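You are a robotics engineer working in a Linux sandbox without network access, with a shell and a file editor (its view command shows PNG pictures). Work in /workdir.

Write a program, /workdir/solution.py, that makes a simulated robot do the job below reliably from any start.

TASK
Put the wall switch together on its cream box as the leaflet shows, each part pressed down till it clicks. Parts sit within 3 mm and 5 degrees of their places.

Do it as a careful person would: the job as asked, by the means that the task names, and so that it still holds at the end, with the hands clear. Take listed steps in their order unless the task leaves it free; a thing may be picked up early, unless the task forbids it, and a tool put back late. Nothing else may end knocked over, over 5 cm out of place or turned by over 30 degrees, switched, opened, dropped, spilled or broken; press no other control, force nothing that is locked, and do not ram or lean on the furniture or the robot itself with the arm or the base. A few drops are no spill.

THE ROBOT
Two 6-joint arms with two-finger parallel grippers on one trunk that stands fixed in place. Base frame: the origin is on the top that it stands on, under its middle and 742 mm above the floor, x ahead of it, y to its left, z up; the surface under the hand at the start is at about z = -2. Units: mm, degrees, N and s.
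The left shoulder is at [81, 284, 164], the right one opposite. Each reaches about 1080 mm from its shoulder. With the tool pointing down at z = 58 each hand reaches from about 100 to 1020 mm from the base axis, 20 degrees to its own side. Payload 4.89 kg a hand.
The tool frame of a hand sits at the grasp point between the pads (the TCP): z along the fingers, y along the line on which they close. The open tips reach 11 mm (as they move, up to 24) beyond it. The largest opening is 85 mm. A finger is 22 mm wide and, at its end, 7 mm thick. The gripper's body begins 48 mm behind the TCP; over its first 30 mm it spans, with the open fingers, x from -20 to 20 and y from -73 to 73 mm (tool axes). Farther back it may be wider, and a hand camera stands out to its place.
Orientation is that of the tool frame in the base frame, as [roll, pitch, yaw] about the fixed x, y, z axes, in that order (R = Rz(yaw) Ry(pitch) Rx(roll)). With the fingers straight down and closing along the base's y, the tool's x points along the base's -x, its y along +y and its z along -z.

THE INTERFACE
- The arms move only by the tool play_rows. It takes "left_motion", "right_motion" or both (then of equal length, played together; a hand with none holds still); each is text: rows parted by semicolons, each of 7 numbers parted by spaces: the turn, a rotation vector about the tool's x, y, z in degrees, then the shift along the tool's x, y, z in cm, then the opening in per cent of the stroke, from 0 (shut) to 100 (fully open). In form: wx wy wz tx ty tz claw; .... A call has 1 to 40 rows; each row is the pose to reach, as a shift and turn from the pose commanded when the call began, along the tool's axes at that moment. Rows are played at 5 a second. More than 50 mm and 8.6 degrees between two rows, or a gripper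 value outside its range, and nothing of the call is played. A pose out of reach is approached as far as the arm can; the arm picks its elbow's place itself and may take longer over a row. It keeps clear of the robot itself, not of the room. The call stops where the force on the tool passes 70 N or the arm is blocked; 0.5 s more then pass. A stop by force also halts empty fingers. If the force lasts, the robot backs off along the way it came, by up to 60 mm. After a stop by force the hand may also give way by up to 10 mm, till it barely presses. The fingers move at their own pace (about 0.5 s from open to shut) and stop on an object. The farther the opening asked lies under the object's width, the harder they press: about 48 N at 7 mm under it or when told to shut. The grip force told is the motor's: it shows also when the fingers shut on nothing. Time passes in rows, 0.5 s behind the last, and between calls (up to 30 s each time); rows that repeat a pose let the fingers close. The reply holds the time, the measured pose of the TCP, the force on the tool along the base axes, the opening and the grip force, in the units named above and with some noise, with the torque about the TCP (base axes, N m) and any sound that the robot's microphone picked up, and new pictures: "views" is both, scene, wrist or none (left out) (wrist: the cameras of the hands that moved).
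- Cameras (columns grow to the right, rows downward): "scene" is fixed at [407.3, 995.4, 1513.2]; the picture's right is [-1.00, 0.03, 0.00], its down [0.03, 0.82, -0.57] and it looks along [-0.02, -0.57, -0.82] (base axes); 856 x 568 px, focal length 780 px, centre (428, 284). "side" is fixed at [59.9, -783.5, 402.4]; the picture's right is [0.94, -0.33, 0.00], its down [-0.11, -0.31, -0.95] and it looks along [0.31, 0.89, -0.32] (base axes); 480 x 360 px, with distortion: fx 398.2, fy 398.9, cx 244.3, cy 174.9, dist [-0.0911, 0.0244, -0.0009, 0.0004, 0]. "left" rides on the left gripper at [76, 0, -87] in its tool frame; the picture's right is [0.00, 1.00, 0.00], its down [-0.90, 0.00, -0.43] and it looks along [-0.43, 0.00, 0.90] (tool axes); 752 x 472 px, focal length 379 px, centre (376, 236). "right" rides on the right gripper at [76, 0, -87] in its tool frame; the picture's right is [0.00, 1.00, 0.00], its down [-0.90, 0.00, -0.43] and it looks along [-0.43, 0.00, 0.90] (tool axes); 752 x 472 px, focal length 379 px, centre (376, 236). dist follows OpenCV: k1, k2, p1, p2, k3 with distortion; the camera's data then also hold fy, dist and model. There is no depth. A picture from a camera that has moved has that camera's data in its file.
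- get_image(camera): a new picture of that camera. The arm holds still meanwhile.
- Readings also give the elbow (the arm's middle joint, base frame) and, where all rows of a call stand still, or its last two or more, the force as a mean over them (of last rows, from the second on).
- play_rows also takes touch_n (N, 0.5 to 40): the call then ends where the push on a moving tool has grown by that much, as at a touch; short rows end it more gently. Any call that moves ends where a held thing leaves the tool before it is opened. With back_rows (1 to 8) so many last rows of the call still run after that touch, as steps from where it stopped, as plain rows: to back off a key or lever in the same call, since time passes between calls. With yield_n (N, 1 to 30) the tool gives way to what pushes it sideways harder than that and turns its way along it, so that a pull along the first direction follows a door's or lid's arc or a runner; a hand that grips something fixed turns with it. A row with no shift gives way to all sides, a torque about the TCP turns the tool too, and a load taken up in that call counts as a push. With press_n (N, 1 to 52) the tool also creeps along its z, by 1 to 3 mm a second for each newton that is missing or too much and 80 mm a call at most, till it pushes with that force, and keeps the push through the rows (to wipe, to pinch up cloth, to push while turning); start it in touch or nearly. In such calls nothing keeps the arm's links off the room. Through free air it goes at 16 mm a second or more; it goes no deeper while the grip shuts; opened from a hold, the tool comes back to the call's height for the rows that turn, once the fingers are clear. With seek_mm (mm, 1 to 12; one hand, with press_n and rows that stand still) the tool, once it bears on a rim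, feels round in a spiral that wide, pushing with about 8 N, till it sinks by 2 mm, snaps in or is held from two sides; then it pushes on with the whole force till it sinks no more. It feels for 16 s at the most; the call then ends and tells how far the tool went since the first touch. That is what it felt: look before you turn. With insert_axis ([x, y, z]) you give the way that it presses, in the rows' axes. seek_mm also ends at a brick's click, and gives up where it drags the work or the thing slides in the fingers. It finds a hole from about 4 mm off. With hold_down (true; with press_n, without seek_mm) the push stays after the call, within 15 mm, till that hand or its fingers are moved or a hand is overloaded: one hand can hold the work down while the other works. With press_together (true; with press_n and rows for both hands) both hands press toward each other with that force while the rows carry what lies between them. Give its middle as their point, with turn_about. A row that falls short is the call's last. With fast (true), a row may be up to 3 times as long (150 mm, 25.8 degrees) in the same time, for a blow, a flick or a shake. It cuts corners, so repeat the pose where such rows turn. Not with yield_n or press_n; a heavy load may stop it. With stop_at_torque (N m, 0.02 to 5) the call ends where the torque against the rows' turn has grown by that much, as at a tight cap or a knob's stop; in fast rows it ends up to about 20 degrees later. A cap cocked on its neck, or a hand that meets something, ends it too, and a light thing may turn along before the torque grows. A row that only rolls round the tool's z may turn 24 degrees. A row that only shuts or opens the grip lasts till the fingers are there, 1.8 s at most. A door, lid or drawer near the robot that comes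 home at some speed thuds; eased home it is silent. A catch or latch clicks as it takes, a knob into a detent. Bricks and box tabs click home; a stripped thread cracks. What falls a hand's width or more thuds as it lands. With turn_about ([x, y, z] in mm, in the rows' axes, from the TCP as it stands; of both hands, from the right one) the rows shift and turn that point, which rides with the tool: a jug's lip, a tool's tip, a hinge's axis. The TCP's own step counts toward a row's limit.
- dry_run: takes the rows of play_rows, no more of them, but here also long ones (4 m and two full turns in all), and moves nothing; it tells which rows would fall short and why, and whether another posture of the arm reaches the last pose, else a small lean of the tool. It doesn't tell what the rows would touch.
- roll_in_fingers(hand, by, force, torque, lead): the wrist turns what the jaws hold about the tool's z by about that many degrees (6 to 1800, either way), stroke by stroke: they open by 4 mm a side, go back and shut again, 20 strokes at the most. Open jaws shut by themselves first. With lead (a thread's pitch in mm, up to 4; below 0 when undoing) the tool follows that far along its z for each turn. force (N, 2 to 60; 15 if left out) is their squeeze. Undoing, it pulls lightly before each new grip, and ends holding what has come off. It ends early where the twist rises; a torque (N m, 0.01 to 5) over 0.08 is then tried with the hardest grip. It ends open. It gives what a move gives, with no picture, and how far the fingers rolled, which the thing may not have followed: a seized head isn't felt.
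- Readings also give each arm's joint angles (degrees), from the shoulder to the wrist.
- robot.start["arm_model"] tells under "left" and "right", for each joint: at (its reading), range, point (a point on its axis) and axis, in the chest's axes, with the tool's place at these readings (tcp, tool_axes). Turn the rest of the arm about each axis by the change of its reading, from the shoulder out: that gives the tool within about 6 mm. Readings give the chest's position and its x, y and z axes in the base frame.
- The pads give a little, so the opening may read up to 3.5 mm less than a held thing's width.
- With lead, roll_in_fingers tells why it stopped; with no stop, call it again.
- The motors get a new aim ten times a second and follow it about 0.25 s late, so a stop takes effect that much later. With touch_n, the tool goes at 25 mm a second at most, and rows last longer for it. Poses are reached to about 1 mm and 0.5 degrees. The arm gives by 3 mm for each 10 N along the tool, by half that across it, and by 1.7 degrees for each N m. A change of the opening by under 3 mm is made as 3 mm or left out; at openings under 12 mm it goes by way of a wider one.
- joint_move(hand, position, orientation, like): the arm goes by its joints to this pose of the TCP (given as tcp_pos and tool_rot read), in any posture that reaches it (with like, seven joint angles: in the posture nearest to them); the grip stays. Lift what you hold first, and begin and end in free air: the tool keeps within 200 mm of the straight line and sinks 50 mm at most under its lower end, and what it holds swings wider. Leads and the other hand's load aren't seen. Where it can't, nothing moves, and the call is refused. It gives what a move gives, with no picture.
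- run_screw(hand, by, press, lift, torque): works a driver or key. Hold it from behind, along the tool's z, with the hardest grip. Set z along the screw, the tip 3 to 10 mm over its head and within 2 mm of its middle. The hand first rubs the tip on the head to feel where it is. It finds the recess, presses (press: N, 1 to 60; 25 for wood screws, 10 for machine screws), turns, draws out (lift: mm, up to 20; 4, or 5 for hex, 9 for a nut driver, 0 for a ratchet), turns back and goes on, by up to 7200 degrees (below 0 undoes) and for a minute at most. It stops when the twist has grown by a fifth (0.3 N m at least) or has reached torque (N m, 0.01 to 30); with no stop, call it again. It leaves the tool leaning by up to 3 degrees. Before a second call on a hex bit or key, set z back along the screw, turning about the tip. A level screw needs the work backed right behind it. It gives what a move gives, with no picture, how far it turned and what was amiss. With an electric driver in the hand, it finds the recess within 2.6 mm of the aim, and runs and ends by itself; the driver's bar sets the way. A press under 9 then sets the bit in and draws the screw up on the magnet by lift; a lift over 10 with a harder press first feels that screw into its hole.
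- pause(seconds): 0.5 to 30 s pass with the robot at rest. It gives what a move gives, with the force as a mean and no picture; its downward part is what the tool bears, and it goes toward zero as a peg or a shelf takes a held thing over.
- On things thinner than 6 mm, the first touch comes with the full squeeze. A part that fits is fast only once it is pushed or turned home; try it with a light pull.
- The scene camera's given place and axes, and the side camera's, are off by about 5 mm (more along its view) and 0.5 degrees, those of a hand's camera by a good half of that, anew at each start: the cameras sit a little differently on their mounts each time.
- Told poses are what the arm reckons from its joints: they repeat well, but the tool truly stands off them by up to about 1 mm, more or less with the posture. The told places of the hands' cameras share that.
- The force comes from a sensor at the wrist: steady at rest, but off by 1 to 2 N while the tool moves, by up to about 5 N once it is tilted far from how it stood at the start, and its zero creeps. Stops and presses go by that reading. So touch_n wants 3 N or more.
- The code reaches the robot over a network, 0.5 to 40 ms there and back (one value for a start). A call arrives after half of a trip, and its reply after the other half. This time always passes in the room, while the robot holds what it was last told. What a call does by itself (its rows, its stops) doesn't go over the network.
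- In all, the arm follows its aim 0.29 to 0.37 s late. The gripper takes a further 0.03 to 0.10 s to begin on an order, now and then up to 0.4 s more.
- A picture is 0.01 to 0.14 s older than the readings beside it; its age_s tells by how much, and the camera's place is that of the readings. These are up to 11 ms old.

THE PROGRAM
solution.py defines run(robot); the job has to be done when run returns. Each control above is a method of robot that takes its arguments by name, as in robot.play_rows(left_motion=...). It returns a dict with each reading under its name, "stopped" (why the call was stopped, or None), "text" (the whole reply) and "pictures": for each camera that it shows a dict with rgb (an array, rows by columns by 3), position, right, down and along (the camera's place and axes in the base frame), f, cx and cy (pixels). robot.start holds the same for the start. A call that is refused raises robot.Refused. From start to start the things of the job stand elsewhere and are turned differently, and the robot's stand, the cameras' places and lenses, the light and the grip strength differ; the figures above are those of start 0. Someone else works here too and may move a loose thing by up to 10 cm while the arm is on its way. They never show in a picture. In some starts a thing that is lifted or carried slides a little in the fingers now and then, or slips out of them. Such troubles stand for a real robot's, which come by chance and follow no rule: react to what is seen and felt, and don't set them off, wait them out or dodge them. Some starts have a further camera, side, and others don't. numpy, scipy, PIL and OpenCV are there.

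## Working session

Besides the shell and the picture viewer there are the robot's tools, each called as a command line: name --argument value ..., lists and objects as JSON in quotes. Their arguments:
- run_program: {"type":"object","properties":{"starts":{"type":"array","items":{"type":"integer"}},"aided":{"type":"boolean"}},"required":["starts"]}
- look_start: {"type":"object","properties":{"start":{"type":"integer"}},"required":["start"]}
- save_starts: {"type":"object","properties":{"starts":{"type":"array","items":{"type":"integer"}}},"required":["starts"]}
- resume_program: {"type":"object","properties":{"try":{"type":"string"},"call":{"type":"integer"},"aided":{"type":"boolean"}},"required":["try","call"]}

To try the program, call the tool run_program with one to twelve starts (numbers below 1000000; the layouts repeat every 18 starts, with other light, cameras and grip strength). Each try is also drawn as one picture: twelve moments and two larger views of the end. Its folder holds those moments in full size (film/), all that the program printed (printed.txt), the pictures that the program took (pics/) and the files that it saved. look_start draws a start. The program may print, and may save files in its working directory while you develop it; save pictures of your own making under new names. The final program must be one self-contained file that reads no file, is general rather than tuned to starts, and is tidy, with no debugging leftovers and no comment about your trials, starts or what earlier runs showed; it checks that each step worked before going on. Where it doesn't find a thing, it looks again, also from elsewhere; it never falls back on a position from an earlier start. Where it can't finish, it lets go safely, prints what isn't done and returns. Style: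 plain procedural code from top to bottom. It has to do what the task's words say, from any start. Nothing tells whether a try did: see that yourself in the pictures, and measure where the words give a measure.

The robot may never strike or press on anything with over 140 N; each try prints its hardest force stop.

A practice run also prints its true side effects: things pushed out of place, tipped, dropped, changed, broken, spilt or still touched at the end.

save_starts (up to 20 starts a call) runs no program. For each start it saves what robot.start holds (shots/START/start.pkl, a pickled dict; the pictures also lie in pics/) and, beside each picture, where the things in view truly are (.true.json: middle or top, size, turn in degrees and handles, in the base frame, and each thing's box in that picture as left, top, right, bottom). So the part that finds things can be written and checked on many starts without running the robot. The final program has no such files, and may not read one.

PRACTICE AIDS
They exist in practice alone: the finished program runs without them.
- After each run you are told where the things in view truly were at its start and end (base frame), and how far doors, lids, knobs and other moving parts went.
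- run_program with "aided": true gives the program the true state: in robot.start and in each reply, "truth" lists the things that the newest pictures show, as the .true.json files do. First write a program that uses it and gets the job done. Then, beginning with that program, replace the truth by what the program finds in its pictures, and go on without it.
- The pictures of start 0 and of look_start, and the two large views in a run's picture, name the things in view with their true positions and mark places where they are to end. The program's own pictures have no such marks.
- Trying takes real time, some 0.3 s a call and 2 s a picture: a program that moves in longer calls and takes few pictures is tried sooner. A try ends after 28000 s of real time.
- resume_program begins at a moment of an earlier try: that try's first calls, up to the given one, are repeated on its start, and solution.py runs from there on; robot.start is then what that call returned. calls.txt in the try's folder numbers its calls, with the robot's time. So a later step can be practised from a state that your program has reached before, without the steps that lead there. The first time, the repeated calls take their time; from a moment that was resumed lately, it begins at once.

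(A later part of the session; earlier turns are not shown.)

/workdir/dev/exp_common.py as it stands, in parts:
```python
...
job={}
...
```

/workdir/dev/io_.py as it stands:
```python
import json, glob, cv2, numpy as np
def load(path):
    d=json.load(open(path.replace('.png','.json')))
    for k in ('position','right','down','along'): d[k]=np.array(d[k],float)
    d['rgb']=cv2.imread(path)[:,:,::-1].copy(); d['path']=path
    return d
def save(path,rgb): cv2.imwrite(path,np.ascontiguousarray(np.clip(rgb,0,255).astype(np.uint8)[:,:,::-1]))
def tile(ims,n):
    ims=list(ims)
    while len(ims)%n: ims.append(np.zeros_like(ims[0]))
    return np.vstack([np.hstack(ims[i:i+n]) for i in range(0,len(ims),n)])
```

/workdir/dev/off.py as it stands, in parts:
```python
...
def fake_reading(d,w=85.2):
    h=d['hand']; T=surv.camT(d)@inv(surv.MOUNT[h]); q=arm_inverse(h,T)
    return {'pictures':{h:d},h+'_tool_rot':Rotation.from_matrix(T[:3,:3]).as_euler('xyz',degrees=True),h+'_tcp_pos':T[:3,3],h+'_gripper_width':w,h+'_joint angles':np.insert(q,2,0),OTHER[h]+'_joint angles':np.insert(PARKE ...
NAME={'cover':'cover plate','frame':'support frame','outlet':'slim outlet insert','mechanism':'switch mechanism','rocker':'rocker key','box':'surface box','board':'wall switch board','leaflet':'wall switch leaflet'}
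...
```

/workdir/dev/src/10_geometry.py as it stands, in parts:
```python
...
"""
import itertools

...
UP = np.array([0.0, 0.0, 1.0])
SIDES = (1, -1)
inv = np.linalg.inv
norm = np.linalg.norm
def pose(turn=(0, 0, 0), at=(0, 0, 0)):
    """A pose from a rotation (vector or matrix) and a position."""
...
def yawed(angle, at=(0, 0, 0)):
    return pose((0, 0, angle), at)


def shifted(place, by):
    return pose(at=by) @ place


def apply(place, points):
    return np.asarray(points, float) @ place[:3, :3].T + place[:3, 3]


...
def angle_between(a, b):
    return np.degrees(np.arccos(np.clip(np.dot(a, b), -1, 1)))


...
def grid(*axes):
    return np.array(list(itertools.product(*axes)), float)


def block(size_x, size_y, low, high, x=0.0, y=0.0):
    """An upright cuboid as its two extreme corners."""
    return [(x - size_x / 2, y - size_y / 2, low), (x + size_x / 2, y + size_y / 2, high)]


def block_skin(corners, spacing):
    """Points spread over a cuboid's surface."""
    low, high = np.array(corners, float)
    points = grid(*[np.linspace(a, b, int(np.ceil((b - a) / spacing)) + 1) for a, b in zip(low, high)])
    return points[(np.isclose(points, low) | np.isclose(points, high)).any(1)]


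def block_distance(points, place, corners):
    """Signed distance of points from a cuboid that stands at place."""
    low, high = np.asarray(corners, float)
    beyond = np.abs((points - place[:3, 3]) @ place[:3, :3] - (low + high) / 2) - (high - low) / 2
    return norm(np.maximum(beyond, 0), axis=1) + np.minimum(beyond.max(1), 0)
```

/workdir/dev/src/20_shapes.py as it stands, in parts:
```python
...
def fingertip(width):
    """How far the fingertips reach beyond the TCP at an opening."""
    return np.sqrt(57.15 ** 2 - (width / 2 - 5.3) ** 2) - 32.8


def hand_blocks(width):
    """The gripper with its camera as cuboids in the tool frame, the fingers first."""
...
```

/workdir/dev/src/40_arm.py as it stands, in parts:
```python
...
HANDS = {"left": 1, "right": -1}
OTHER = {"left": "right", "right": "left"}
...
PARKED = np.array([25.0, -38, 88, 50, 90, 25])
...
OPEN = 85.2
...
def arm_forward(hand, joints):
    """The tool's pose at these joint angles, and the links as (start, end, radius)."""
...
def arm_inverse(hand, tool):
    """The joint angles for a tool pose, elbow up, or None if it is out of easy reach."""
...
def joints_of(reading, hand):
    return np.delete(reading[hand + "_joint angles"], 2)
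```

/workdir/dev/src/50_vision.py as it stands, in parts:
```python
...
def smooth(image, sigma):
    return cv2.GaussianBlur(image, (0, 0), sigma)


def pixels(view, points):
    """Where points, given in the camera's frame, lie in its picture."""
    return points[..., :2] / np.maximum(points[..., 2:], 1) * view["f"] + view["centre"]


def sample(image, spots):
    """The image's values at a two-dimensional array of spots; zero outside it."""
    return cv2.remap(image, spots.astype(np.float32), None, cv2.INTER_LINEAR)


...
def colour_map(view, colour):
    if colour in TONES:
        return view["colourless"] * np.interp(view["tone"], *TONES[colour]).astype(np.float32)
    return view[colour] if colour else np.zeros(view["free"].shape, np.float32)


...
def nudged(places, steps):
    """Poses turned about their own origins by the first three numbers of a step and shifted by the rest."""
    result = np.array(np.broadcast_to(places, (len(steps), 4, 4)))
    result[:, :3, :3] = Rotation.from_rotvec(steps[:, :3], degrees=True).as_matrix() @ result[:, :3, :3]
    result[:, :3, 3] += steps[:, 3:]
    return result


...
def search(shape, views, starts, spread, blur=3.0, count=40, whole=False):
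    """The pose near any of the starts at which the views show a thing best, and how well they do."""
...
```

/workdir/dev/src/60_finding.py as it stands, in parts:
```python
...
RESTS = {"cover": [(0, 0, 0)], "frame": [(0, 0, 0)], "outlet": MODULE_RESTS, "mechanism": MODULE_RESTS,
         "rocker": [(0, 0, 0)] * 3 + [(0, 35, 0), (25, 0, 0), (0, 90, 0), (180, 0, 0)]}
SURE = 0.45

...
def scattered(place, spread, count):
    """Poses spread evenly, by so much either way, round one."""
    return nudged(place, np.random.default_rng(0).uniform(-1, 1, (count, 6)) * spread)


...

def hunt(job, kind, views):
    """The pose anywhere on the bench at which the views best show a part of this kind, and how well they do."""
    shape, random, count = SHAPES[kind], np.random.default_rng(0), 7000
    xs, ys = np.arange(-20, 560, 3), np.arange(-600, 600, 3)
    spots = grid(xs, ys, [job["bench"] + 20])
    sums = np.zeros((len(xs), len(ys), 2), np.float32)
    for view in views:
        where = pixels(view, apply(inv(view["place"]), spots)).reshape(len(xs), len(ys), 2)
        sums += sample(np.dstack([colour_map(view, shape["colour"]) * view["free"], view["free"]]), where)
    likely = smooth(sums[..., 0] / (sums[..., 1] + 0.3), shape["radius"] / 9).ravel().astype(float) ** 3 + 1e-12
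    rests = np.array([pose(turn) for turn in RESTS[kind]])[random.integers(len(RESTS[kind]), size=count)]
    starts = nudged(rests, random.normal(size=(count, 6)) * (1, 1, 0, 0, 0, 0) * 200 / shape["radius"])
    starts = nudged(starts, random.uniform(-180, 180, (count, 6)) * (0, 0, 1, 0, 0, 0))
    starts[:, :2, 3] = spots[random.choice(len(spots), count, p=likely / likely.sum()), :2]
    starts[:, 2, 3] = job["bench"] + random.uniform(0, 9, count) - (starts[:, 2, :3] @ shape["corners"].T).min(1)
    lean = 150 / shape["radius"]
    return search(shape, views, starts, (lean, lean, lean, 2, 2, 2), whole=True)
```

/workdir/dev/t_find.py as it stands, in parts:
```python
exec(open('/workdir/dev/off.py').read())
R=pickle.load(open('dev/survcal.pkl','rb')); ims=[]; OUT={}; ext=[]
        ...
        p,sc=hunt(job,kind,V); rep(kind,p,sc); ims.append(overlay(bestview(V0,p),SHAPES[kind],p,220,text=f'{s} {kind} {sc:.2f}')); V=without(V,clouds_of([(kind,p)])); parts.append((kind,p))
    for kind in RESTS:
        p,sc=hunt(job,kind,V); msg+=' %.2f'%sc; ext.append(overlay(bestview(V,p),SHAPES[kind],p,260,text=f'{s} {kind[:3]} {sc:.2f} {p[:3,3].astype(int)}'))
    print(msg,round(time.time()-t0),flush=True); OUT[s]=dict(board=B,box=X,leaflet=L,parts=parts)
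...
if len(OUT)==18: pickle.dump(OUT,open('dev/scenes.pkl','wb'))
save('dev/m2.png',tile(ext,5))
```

```bash
cd /workdir && sed -i 's/^PARKED = .*/PARKED = np.array([55.0, -38, 88, 50, 90, 55])/' dev/src/40_arm.py && python - <<'E'
p='/workdir/dev/src/60_finding.py'; s=open(p).read()
i=s.index('def hunt(')
s=s[:i]+'''def darkness(views, place, marks, beside):
    """How much darker marks on a part's face are than points beside them; None if no view shows them."""
    found = []
    for view in views:
        seen = inv(view["place"]) @ place
        eye = inv(seen)[:3, 3] - marks[0]
        where = pixels(view, apply(seen, [marks, beside]))
        if eye[2] > 0.45 * norm(eye) and sample(view["free"], where).all():
            dark, light = sample(view["image"], where)[..., 0].mean(1)
            found.append(np.log((light + 10) / (dark + 10)))
    return max(found, key=abs) if found else None


def right_way_round(kind, views, place):
    """Settles by a part's marks what its outline leaves open: the outlet's side, the rocker's face."""
    if kind == "outlet":
        middle_hole = grid((2.2, 2.8), (-0.6, 0.6), [19.5])
        if (darkness(views, place, middle_hole, middle_hole * (-1, 1, 1)) or 0) < 0:
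            return place @ yawed(180)
    if kind == "rocker":
        faces = [place, place @ pose((180, 0, 0), (0, 0, 5))]
        upper, lower = sorted(faces, key=lambda face: -face[2, 2])
        dashes = darkness(views, upper, grid((-2, 0, 2), (-16, 16), [6.5]), grid((-2, 0, 2), (-13, 13), [6.5]))
        return place if dashes is None else upper if dashes > 0.035 else lower
    return place


def small_steps(kind):
    """A spread of turns and shifts that move a part's corners by a couple of mm."""
    return np.array([150 / SHAPES[kind]["radius"]] * 3 + [2] * 3)


def hunt(job, kind, views, last_seen=None):
    """The pose anywhere on the bench at which the views best show a part of this kind, and how well they do."""
    shape, random, count = SHAPES[kind], np.random.default_rng(0), 6000
    xs, ys = np.arange(-20, 560, 3), np.arange(-600, 600, 3)
    spots = grid(xs, ys, [job["bench"] + 20])
    sums = np.zeros((len(xs), len(ys), 2), np.float32)
    for view in views:
        where = pixels(view, apply(inv(view["place"]), spots)).reshape(len(xs), len(ys), 2)
        sums += sample(np.dstack([colour_map(view, shape["colour"]) * view["free"], view["free"]]), where)
    likely = smooth(sums[..., 0] / (sums[..., 1] + 0.3), shape["radius"] / 9).ravel().astype(float) ** 3 + 1e-12
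    rests = np.array([pose(turn) for turn in RESTS[kind]])[random.integers(len(RESTS[kind]), size=count)]
    starts = nudged(rests, random.normal(size=(count, 6)) * (1.3, 1.3, 0, 0, 0, 0) * small_steps(kind))
    starts = nudged(starts, random.uniform(-180, 180, (count, 6)) * (0, 0, 1, 0, 0, 0))
    starts[:, :2, 3] = spots[random.choice(len(spots), count, p=likely / likely.sum()), :2]
    starts[:, 2, 3] = job["bench"] + random.uniform(0, 9, count) - (starts[:, 2, :3] @ shape["corners"].T).min(1)
    if last_seen is not None:
        starts = np.concatenate([starts, [last_seen], scattered(last_seen, 1.5 * small_steps(kind), 500)])
    place, score = search(shape, views, starts, small_steps(kind), 3 if last_seen is None else 4, whole=True)
    return right_way_round(kind, views, place), score
'''
s=s.replace('SURE = 0.45','SURE = 0.5')
open(p,'w').write(s)
E
cat > dev/src/70_planning.py <<'E'


# ---------------------------------------------------------------- planning

# Where each part can be gripped: the axis that the fingers close along, and the piece between them.
# A part is put in by the first of its grips; the others serve to turn it or to fetch it out of a tight spot.
GRIPS = {"frame": [(0, block(25.4, 34, -7.5, 7.5))],
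         "mechanism": [(1, block(22, 45, -4, 16)), (0, block(22, 45, -4, 16)), (2, block(19, 38, -16, 16))],
         "outlet": [(1, block(22, 45, -7.8, 19.5)), (0, block(22, 45, -7.8, 19.5)), (2, block(19, 38, -19.5, 19.5))],
         "rocker": [(1, block(22, 44.8, -0.5, 6.5)), (0, block(22, 44.8, -0.5, 6.5))],
         "cover": [(1, block(104, 74.6, -6, 6.5))] + [(1, block(56, 14.4, -1.5, 6.5, y=30 * s)) for s in SIDES]}
DEPTHS = {"frame": (9, 6), "mechanism": (8, 12, 16, 20), "outlet": (8, 12, 16, 20), "rocker": (4, 5.5, 8, 12),
          "cover": (5, 8)}


def make_solids(bodies, links=()):
    """Cuboids and round links, packed for measuring distances."""
    rows = [(apply(place, (low + high) / 2), place[:3, :3], (high - low) / 2, 0)
            for place, blocks in bodies for low, high in np.array(blocks, float)]
    rows += [((start + end) / 2, np.linalg.svd([end - start])[2].T, (norm(end - start) / 2, 0, 0), radius)
             for start, end, radius in links]
    return [np.array(column, float) for column in zip(*rows)]


def distances(solids, points):
    """The signed distance of each solid from each point."""
    centres, turns, halves, radii = solids
    beyond = np.abs((points - centres[:, None]) @ turns) - halves[:, None]
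    return norm(np.maximum(beyond, 0), axis=2) + np.minimum(beyond.max(2), 0) - radii[:, None]


def touches(solids, points, margin):
    """Whether any of the points comes within margin of a solid."""
    middle = points.mean(0, keepdims=True)
    near = distances(solids, middle)[:, 0] < norm(points - middle, axis=1).max() + margin
    return near.any() and distances([column[near] for column in solids], points).min() < margin


def built(job):
    """The box and the parts that sit in it."""
    return [("box", job["box"])] + [(kind, job["box"] @ seat) for kind, seat in job["done"]]


def surroundings(job, other_joints, hand, leaving_out=None):
    """All that one arm must keep clear of. Until the things are found, it keeps well above them."""
    bodies = STAND + [(np.eye(4), [block(600, 3000, 740, 1500, x=680)]
                       + [block(1500, 500, -50, 290, y=890 * s) for s in SIDES])]
    if job["box"] is None:
        bodies += [(np.eye(4), [block(3000, 3000, -50, 110), block(600, 3000, 0, 270, x=640)])]
    else:
        things = [("board", job["board"]), ("leaflet", job["leaflet"])] + built(job)
        things += [(part["kind"], part["place"]) for part in job["loose"] if part is not leaving_out]
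        bodies += [(place, SHAPES[kind]["blocks"]) for kind, place in things]
        bodies += [(np.eye(4), [block(3000, 3000, -200, job["bench"])]),
                   (job["leaflet"], [block(420, 220, -170, 0, y=110)])]
    parked, links = arm_forward(OTHER[hand], other_joints)
    return make_solids(bodies + [(parked, [block(165, 150, -150, 25, x=24)])], links)


@functools.lru_cache(maxsize=None)
def hand_points(width):
    """Points on the hand in groups, each with the room it gets beyond that asked for the fingertips."""
    blocks = hand_blocks(width)
    groups = [(blocks[0:8:2], 3.5, 0), (blocks[1:8:2], 3.5, 0), (blocks[8:-5], 10, 2), (blocks[-5:], 14, 5)]
    return [(np.vstack([block_skin(corners, spacing) for corners in group]), extra) for group, spacing, extra in groups]


def hand_clear(solids, tool, width, margin):
    return not any(touches(solids, apply(tool, points), margin + extra) for points, extra in hand_points(round(width)))


def posture(job, hand, tool):
    """The joint angles for a tool pose, unless the robot has turned down a posture like it."""
    joints = arm_inverse(hand, tool)
    if joints is None or any(np.abs(joints - refused).max() < 10 for refused in job["refused"][hand]):
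        return None
    return joints


def is_clear(job, solids, hand, tool, width, margin, load=None):
    """Whether the arm can stand at this pose, with the points of load in its hand, and touch nothing."""
    joints = posture(job, hand, tool)
    if joints is None or not hand_clear(solids, tool, width, margin):
        return False
    links = arm_forward(hand, joints)[1]
    own = make_solids([], links[:5])
    if load is not None and any(touches(group, apply(tool, load), margin) for group in (solids, own)):
        return False
    return hand_clear(own, tool, width, 0) and not any(
        touches(solids, np.linspace(start, end, 8), radius + 8) for start, end, radius in links[3:])


@functools.lru_cache(maxsize=None)
def grasps_of(kind):
    """Ways to hold a part: the tool's pose in the part's frame, the width, the area held, and if fit to put it in."""
    result = []
    for number, (axis, corners) in enumerate(GRIPS[kind]):
        low, high = np.array(corners, float)
        face = grid(*[[0] if k == axis else np.arange(0.25, high[k] - low[k], 0.5) - (high[k] - low[k]) / 2
                      for k in range(3)])
        closing, width = np.eye(3)[axis], high[axis] - low[axis]
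        asides = (0, -10, 10, -22, 22, -36, 36) if kind == "cover" else (0, -4, 4, -9, 9, -15, 15)
        for angle, depth, aside in itertools.product(range(0, 360, 10), DEPTHS[kind], asides):
            ahead = pose(closing * angle)[:3, :3] @ ((1, 0, 0) if axis == 2 else -UP)
            across = np.cross(closing, ahead)
            tips = ahead * ((face @ ahead).min() - 0.25 + depth) + across * aside
            area = 0.25 * np.sum(((face - tips) @ ahead < 0) & (np.abs((face - tips) @ across) < 10))
            if area >= 60:
                tool = pose(np.column_stack([across, closing, ahead]), (low + high) / 2 + tips - ahead * fingertip(width))
                final = number == 0 and angle == 0 and abs(aside) <= asides[2]
                flaw = 4000 / area + abs(aside) * (3 if final else 0.5) + 25 * bool(number)
                result += [{"tool": tool @ yawed(turn), "width": width, "flaw": flaw, "final": final} for turn in (0, 180)]
    return result


def lean_of(tool):
    return angle_between(tool[:3, 2], -UP)


def strain(joints, before):
    """How awkward a posture is, and how far from the one before."""
    return (max(0, joints[2] - 145) + max(0, abs(joints[4] - 90) - 50) + max(0, abs(joints[5]) - 150)
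            + np.abs(joints - before).max() / 12)


def backed_off(tool, by):
    """A pose above a grasp, reached by sliding in the plane of the pads."""
    way = UP - tool[:3, 1] * tool[2, 1]
    return shifted(tool, by * way / norm(way))


def can_reach_in(job, solids, hand, tool, width, margin):
    """Whether open fingers can get from above to a grasp, or away from it."""
    return all(is_clear(job, solids, hand, backed_off(tool, by), width, margin) for by in (0, 55, 7, 16, 30))


def picks(job, part, place, gap, final, rest=None):
    """The ways to pick a part up at place, best first; with rest, those that also let it be laid down that way."""
    options = []
    for grasp in grasps_of(part["kind"]):
        tool = place @ grasp["tool"]
        leans = np.array([lean_of(tool), 0 if rest is None else lean_of(rest @ grasp["tool"])])
        if leans.max() < 64 and (grasp["final"] or not final):
            for hand in HANDS:
                joints = posture(job, hand, tool)
                if joints is not None:
                    cost = grasp["flaw"] + np.sum(leans ** 2) / 40 + strain(joints, joints_of(job["reading"], hand))
                    options.append((cost + 8 * (hand != job["hand"]), hand, grasp))
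    others = {hand: surroundings(job, PARKED, hand, part) for hand in HANDS}
    itself = make_solids([(place, SHAPES[part["kind"]]["blocks"])])
    for _, hand, grasp in sorted(options, key=lambda option: option[0]):
        tool, opening = place @ grasp["tool"], min(OPEN, grasp["width"] + 2 * gap)
        if (hand_clear(others[hand], tool, grasp["width"], gap / 3) and hand_clear(itself, tool, opening, 1.5)
                and can_reach_in(job, others[hand], hand, tool, opening, gap / 3)):
            yield {**grasp, "hand": hand, "opening": opening}


def seat_for(job, part, hold, seat):
    """The pose of a part in its seat, whichever way round this hold can put it there; else None."""
    hand, solids = hold["hand"], surroundings(job, PARKED, hold["hand"], part)
    options = []
    for turn in (0,) if part["kind"] == "outlet" else (0, 180):
        place = job["box"] @ seat @ yawed(turn)
        tool = shifted(place @ hold["tool"], 2 * UP)
        if can_reach_in(job, solids, hand, tool, min(OPEN, hold["width"] + 8), 0):
            options.append((strain(posture(job, hand, tool), joints_of(job["reading"], hand)), turn))
    return seat @ yawed(min(options)[1]) if options else None


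def free_places(job, part, rest):
    """Poses on open, level ground where a part can be laid down in this attitude."""
    corners = apply(rest, SHAPES[part["kind"]]["corners"])
    spots = grid(np.arange(90, 440, 15), np.arange(-360, 361, 15), [job["bench"] + 4])
    off_board = (np.abs(apply(inv(job["board"]), spots)[:, :2]) - (345, 55)).max(1)
    size = np.abs(corners[:, :2]).max()
    solids = surroundings(job, PARKED, "left", part)
    walls = [column[solids[2][:, 0] < 340] for column in solids]
    room = distances(walls, spots + 8 * UP).min(0) - size
    cost = norm(spots - part["place"][:3, 3], axis=1) / 8 + np.maximum(0, 55 - room)
    cost[(room < 22) | ((off_board > -27) & (off_board < size + 10))] = np.inf
    spots[:, 2] = job["bench"] + 8 * (off_board < 0) - corners[:, 2].min()
    result = []
    while np.isfinite(cost.min()) and len(result) < 250:
        best = cost.argmin()
        result += [(cost[best], yawed(yaw, spots[best]) @ rest) for yaw in range(0, 360, 20)]
        cost[norm(spots - spots[best], axis=1) < 50] = np.inf
    return result


def lay_downs(job, part, hold, places):
    """Those of the places at which this hold can lay a part down and let go, best first."""
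    hand, solids = hold["hand"], surroundings(job, PARKED, hold["hand"], part)
    opening, before = min(OPEN, hold["width"] + 12), arm_inverse(hand, part["place"] @ hold["tool"])
    options = []
    for cost, place in places:
        joints = posture(job, hand, place @ hold["tool"])
        if joints is not None:
            options.append((cost + 2 * strain(joints, joints if before is None else before), place))
    for _, place in sorted(options, key=lambda option: option[0])[:60]:
        tool = place @ hold["tool"]
        if hand_clear(solids, tool, hold["width"], 2) and can_reach_in(job, solids, hand, tool, opening, 2):
            yield place


def plan(job, part, place, seat, moves=2):
    """How to pick a part up at place, and where to take it: its seat, or else a place from which that gets easier.

    The hold that is returned has the place under "via" if the part has to be laid down first.
    """
    for gap in (6, 3):
        for hold in picks(job, part, place, gap, True):
            if seat_for(job, part, hold, seat) is not None:
                return hold
    turns = [(0, 0, 0)] + [(0, 90 * s, 0) for s in SIDES if moves > 1 and (0, 90, 0) in RESTS[part["kind"]]]
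    for gap, turn in itertools.product((6, 3), turns if moves else []):
        places = free_places(job, part, pose(turn))
        for hold in itertools.islice(picks(job, part, place, gap, False, pose(turn)), 25):
            for via in itertools.islice(lay_downs(job, part, hold, places), 4):
                if plan(job, part, via, seat, 1 if any(turn) else 0):
                    return {**hold, "via": via}
    return None
E
sed -i 's/^import itertools/import functools\nimport itertools/' dev/src/10_geometry.py
python - <<'E'
p='/workdir/dev/src/10_geometry.py'; s=open(p).read()
s=s[:s.index('\n\ndef block_distance')]
open(p,'w').write(s)
s=open('/workdir/dev/t_find.py').read()
s=s.replace("    for kind in RESTS:\n","    for kind in (RESTS if len(sys.argv)<8 else ()):\n").replace("save('dev/m2.png'","if ext: save('dev/m2.png'")
open('/workdir/dev/t_find.py','w').write(s)
s=open('/workdir/dev/off.py').read()
s=s.replace("np.insert(PARKED,2,0)","np.insert([25,-38,88,50,90,25],2,0)")
open('/workdir/dev/off.py','w').write(s)
E
timeout 570 python dev/t_find.py $(seq 0 17) | grep '!!'
```

```text
3: boa 0.58 3.2/0!! | box 0.75 2.8/0 | lea 0.71 2.4/-0 | cov 0.74 0.6/-1 | fra 0.69 1.7/1 | out 0.74 3.4/1!! | mec 0.69 2.3/-1 | mec 0.56 2.0/-0 | roc 0.78 3.5/1!! | roc 0.78 2.0/5 |  26
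```

```bash
cd /workdir && ls dev dev/src runs && wc -l dev/src/* && cat dev/src/10_geometry.py dev/src/20_shapes.py
```

```text
dev:
cal1.py
cal2.py
cal3.py
colstat.py
core.py
crop.py
exp_common.py
exp_phys.py
exp_phys2.py
exp_phys3.py
exp_survey.py
handchk.py
io_.py
lib0.py
m1.png
m2.png
off.py
old_40_arm.py
scenes.pkl
sheet.py
show_survey.py
src
surv.py
survcal.pkl
t_find.py

dev/src:
10_geometry.py
20_shapes.py
40_arm.py
50_vision.py
60_finding.py
70_planning.py

runs:
002_start0
003_start0
004_start0
005_start0
005_start1
005_start2
005_start3
005_start4
005_start5
005_start6
005_start7
005_start8
006_start10
006_start11
006_start12
006_start13
006_start14
006_start15
006_start16
006_start17
006_start9
007_start15
008_start15
009_start15
   81 dev/src/10_geometry.py
  134 dev/src/20_shapes.py
   83 dev/src/40_arm.py
  255 dev/src/50_vision.py
  105 dev/src/60_finding.py
  221 dev/src/70_planning.py
  879 total
"""Puts the wall switch together: frame, two mechanisms, outlet, two rockers, cover.

Lengths are in mm, angles in degrees, poses are 4 x 4 matrices in the base frame.
"""
import functools
import itertools

import cv2
import numpy as np
from scipy import ndimage
from scipy.spatial.transform import Rotation

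# ---------------------------------------------------------------- geometry

UP = np.array([0.0, 0.0, 1.0])
SIDES = (1, -1)
inv = np.linalg.inv
norm = np.linalg.norm


def pose(turn=(0, 0, 0), at=(0, 0, 0)):
    """A pose from a rotation (vector or matrix) and a position."""
    turn = np.asarray(turn, float)
    result = np.eye(4)
    result[:3, :3] = turn if turn.ndim == 2 else cv2.Rodrigues(np.radians(turn))[0]
    result[:3, 3] = at
    return result


def yawed(angle, at=(0, 0, 0)):
    return pose((0, 0, angle), at)


def shifted(place, by):
    return pose(at=by) @ place


def apply(place, points):
    return np.asarray(points, float) @ place[:3, :3].T + place[:3, 3]


def turn_of(place):
    return Rotation.from_matrix(place[:3, :3]).as_rotvec(degrees=True)


def yaw_of(place):
    return np.degrees(np.arctan2(place[1, 0], place[0, 0]))


def angle_between(a, b):
    return np.degrees(np.arccos(np.clip(np.dot(a, b), -1, 1)))


def apart(a, b):
    """Distance and angle between two poses."""
    cosine = (np.sum(a[:3, :3] * b[:3, :3]) - 1) / 2
    return norm(a[:3, 3] - b[:3, 3]), np.degrees(np.arccos(np.clip(cosine, -1, 1)))


def line(start, end, step=40.0, turn_step=8.0):
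    """Poses along the straight way from start (left out) to end."""
    distance, angle = apart(start, end)
    count = max(1, int(np.ceil(max(distance / step, angle / turn_step))))
    turn, shift = turn_of(inv(start) @ end), end[:3, 3] - start[:3, 3]
    return [shifted(start @ pose(turn * k / count), shift * k / count) for k in range(1, count + 1)]


def grid(*axes):
    return np.array(list(itertools.product(*axes)), float)


def block(size_x, size_y, low, high, x=0.0, y=0.0):
    """An upright cuboid as its two extreme corners."""
    return [(x - size_x / 2, y - size_y / 2, low), (x + size_x / 2, y + size_y / 2, high)]


def block_skin(corners, spacing):
    """Points spread over a cuboid's surface."""
    low, high = np.array(corners, float)
    points = grid(*[np.linspace(a, b, int(np.ceil((b - a) / spacing)) + 1) for a, b in zip(low, high)])
    return points[(np.isclose(points, low) | np.isclose(points, high)).any(1)]


# ---------------------------------------------------------------- shapes of the things

def outline(size_x, size_y, z, cut=1.0, x=0.0, y=0.0):
    """The four sides of a level rectangle, each shortened by cut at both ends."""
    a, b = size_x / 2, size_y / 2
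    return ([[(x - a + cut, y + s * b, z), (x + a - cut, y + s * b, z)] for s in SIDES]
            + [[(x + s * a, y - b + cut, z), (x + s * a, y + b - cut, z)] for s in SIDES])


def cage(size_x, size_y, low, high):
    """The twelve edges of a cuboid."""
    posts = [[(x, y, low + 1), (x, y, high - 1)] for x, y in grid(SIDES, SIDES) * (size_x / 2, size_y / 2)]
    return outline(size_x, size_y, low) + outline(size_x, size_y, high) + posts


def ring(outer_x, outer_y, inner_x, inner_y, low, high):
    """Four cuboids round a rectangular hole."""
    return ([block((outer_x - inner_x) / 2, outer_y, low, high, x=s * (outer_x + inner_x) / 4) for s in SIDES]
            + [block(outer_x, (outer_y - inner_y) / 2, low, high, y=s * (outer_y + inner_y) / 4) for s in SIDES])


def terminals(z):
    """The edges of the three square terminals on either side of a module."""
    squares = [outline(4.3, 4.3, 9.5 * s, 0.4, z, y) for s in SIDES for y in (-11, 0, 11)]
    return [[point[::-1] for point in side] for square in squares for side in square]


def ray_hits(points, toward, blocks, grow, start=0.0, end=1.0):
    """Whether each stretch from points + start * toward to points + end * toward meets one of the cuboids."""
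    blocks = np.asarray(blocks, float)
    margin = np.maximum(grow, -0.4 * (blocks[:, 1] - blocks[:, 0]))
    toward = np.where(np.abs(toward) < 1e-9, 1e-9, toward).reshape(-1, 1, 3)
    first = (blocks[:, 0] - margin - points[:, None]) / toward
    second = (blocks[:, 1] + margin - points[:, None]) / toward
    enter, leave = np.minimum(first, second).max(2), np.maximum(first, second).min(2)
    return ((enter < leave) & (leave > start) & (enter < end)).any(1)


def thinned(items, count):
    return items[np.random.default_rng(0).permutation(len(items))[:count]]


def sphere(count):
    """Evenly spread directions."""
    height = 1 - (2 * np.arange(count) + 1) / count
    angle, radius = 2.39996 * np.arange(count), np.sqrt(1 - height ** 2)
    return np.column_stack([radius * np.cos(angle), radius * np.sin(angle), height])


DIRECTIONS = sphere(400)
RAILS = ([(4, 44, 5, x, -18) for x in (106, 124, 161, 179)] + [(10, 85, 7, x, -5) for x in (240, 310)])
SOCKET = [(0, 17.8), (8.5, 13), (8.5, -13), (0, -17.8), (-8.5, -13), (-8.5, 13), (0, 17.8)]

# For each kind of thing: its colour, the cuboids it is made of, and the edges that a camera sees on it.
DRAWINGS = {
    "board": ("teal",
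              [block(690, 110, -8, 0)] + ring(142.2, 98.6, 118, 74, 0, 10)
              + [block(width, length, 0, top, x, y) for width, length, top, x, y in RAILS],
              outline(690, 108, 0, 10) + outline(142.2, 98.6, 10)
              + [side for width, length, top, x, y in RAILS for side in outline(width, length, top, 1, x, y)]),
    "leaflet": ("white", [block(420, 297, -5, 0, y=148.5)], outline(420, 297, 0, 3, y=148.5)),
    "box": (None, ring(116, 72, 78.5, 54.5, -36, 0) + [block(116, 72, -36, -33)],
            outline(116, 72, 0, 7) + outline(78.5, 54.5, 0)),
    "frame": ("black",
              ring(104, 58, 70.6, 45.7, 6.2, 8) + ring(76.4, 52.4, 70.6, 45.7, -7.5, 7)
              + [block(1.4, 47, -7.5, 7.5, x=12 * s) for s in SIDES],
              outline(103.9, 57.8, 7.7, 5) + outline(70.6, 45.7, 8) + outline(76.4, 52.4, -7, 2)
              + outline(70.6, 41, -7, 2)
              + [[(x, -20, z), (x, 20, z)] for x in (-12.7, -11.3, 11.3, 12.7) for z in (-7.2, 7.5)]),
    "mechanism": ("grey", [block(19, 38, -16, -3), block(22, 45, -4, 9.6), block(20.7, 44, 8.6, 16)],
                  cage(19, 38, -16, -4) + cage(22, 45, -4, 9.6) + cage(20.7, 44, 9.6, 16)[4:]
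                  + outline(13.5, 25, 16) + terminals(-10.7)),
    "outlet": ("white", [block(19, 38, -19.5, -7), block(22, 45, -7.8, 19.5)],
               cage(18.9, 37.9, -19.5, -7.8) + cage(21.8, 44.8, -7.8, 19.5) + terminals(-14.2)
               + [[(*a, 19.5), (*b, 19.5)] for a, b in zip(SOCKET, SOCKET[1:])]),
    "rocker": ("white", [block(12, 23, -6.5, 0), block(22, 44.8, -0.5, 5.8)],
               cage(22, 44.8, -0.5, 5.5) + [side for s in SIDES for side in outline(8, 1.3, 6.5, 0.5, y=16 * s)[:2]]),
    "cover": ("white", ring(118, 74.2, 71.3, 45.8, -1.5, 5.8) + ring(118.4, 74.6, 114, 70, -6, 0),
              outline(118, 74.2, 5.5, 7) + outline(118.5, 74.6, -5.2, 7) + outline(71.3, 45.8, 5.5, 2)
              + outline(71.3, 45.8, -1.5, 2)),
}


def make_shape(colour, blocks, lines):
    """Sample points on, in and just round a thing, and from which directions each of them counts."""
    blocks, lines = np.array(blocks, float), np.array(lines, float)
    middle = (lines.max((0, 1)) + lines.min((0, 1))) / 2
    radius = norm(lines - middle, axis=2).max()
    edges = []
    for a, b in lines:
        count = max(2, int(norm(b - a) / (1 + radius / 100)))
        edges += [(a + (b - a) * (k + 0.5) / count, (b - a) / norm(b - a)) for k in range(count)]
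    edges, gap = np.array(edges), 2.2 + radius / 80
    inset = np.minimum(gap, 0.45 * (blocks[:, 1] - blocks[:, 0]))
    inside = np.vstack([block_skin((low + by, high - by), gap * 1.2) for (low, high), by in zip(blocks, inset)])
    rim = np.vstack([block_skin((low - gap, high + gap), gap * 1.2) for low, high in blocks])
    few, inside, rim = thinned(edges, 260), thinned(inside, 90), thinned(rim, 700)
    clear = np.array([~ray_hits(rim, toward, blocks, gap / 2, -1e4, 1e4) for toward in DIRECTIONS])
    useful = np.argsort(-clear.sum(0))[:110]
    shown = np.array([~ray_hits(few[:, 0], toward, blocks, -0.6, 0, 1e4) for toward in DIRECTIONS])
    return {"colour": colour, "blocks": blocks, "middle": middle, "radius": radius,
            "edges": edges, "along": few[:, 1].astype(np.float32),
            "corners": np.vstack([block_skin(corners, 1e4) for corners in blocks]),
            "skin": np.vstack([block_skin(corners, 4 + radius / 15) for corners in blocks]),
            "samples": np.vstack([few[:, 0], inside, rim[useful]]).astype(np.float32),
            "splits": np.cumsum([0, len(few), len(inside)]),
            "counts": np.hstack([shown, np.ones((len(DIRECTIONS), len(inside))), clear[:, useful]]).astype(np.float32)}


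def fingertip(width):
    """How far the fingertips reach beyond the TCP at an opening."""
    return np.sqrt(57.15 ** 2 - (width / 2 - 5.3) ** 2) - 32.8


def hand_blocks(width):
    """The gripper with its camera as cuboids in the tool frame, the fingers first."""
    tip = fingertip(width)
    finger = [(22, 0, 6.5, tip - 38, tip - 2.5), (17, 0, 6.5, tip - 4, tip), (15, 6.5, 10.5, tip - 40, tip - 6.5),
              (15, 10.5, 13.5, tip - 40, tip - 12), (15, 0, 15, tip - 56, tip - 38), (15, 15, 21, tip - 58, tip - 42),
              (27, 19, 34, tip - 62, tip - 44), (36, 0, 14, -88, tip - 50), (27, 19, 66 - 0.4 * width, -95, tip - 60)]
    fingers = [block(across, outer - inner, low, high, y=s * (width + inner + outer) / 2)
               for across, inner, outer, low, high in finger for s in SIDES]
    return fingers + [block(39, 86, -96, -50), block(76, 76, -150, -94), block(27, 42, -124, -80, x=-44),
                      block(36, 16, -128, -98, x=48), block(44, 36, -122, -78, x=83)]


SHAPES = {kind: make_shape(*drawing) for kind, drawing in DRAWINGS.items()}

# The robot's fixed parts: the plates under the arms, and the foot, plate and post of the mast between them.
STAND = [(np.eye(4), [block(202, 194, -12, 1, 60, 420 * s) for s in SIDES]
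          + [block(110, 62, -12, 50), block(62, 110, -12, 50), block(90, 90, -12, 86), block(146, 56, 82, 108)]),
         (pose((0, -15, 0), (0, 0, 100)), [block(40, 40, 0, 900)])]
```

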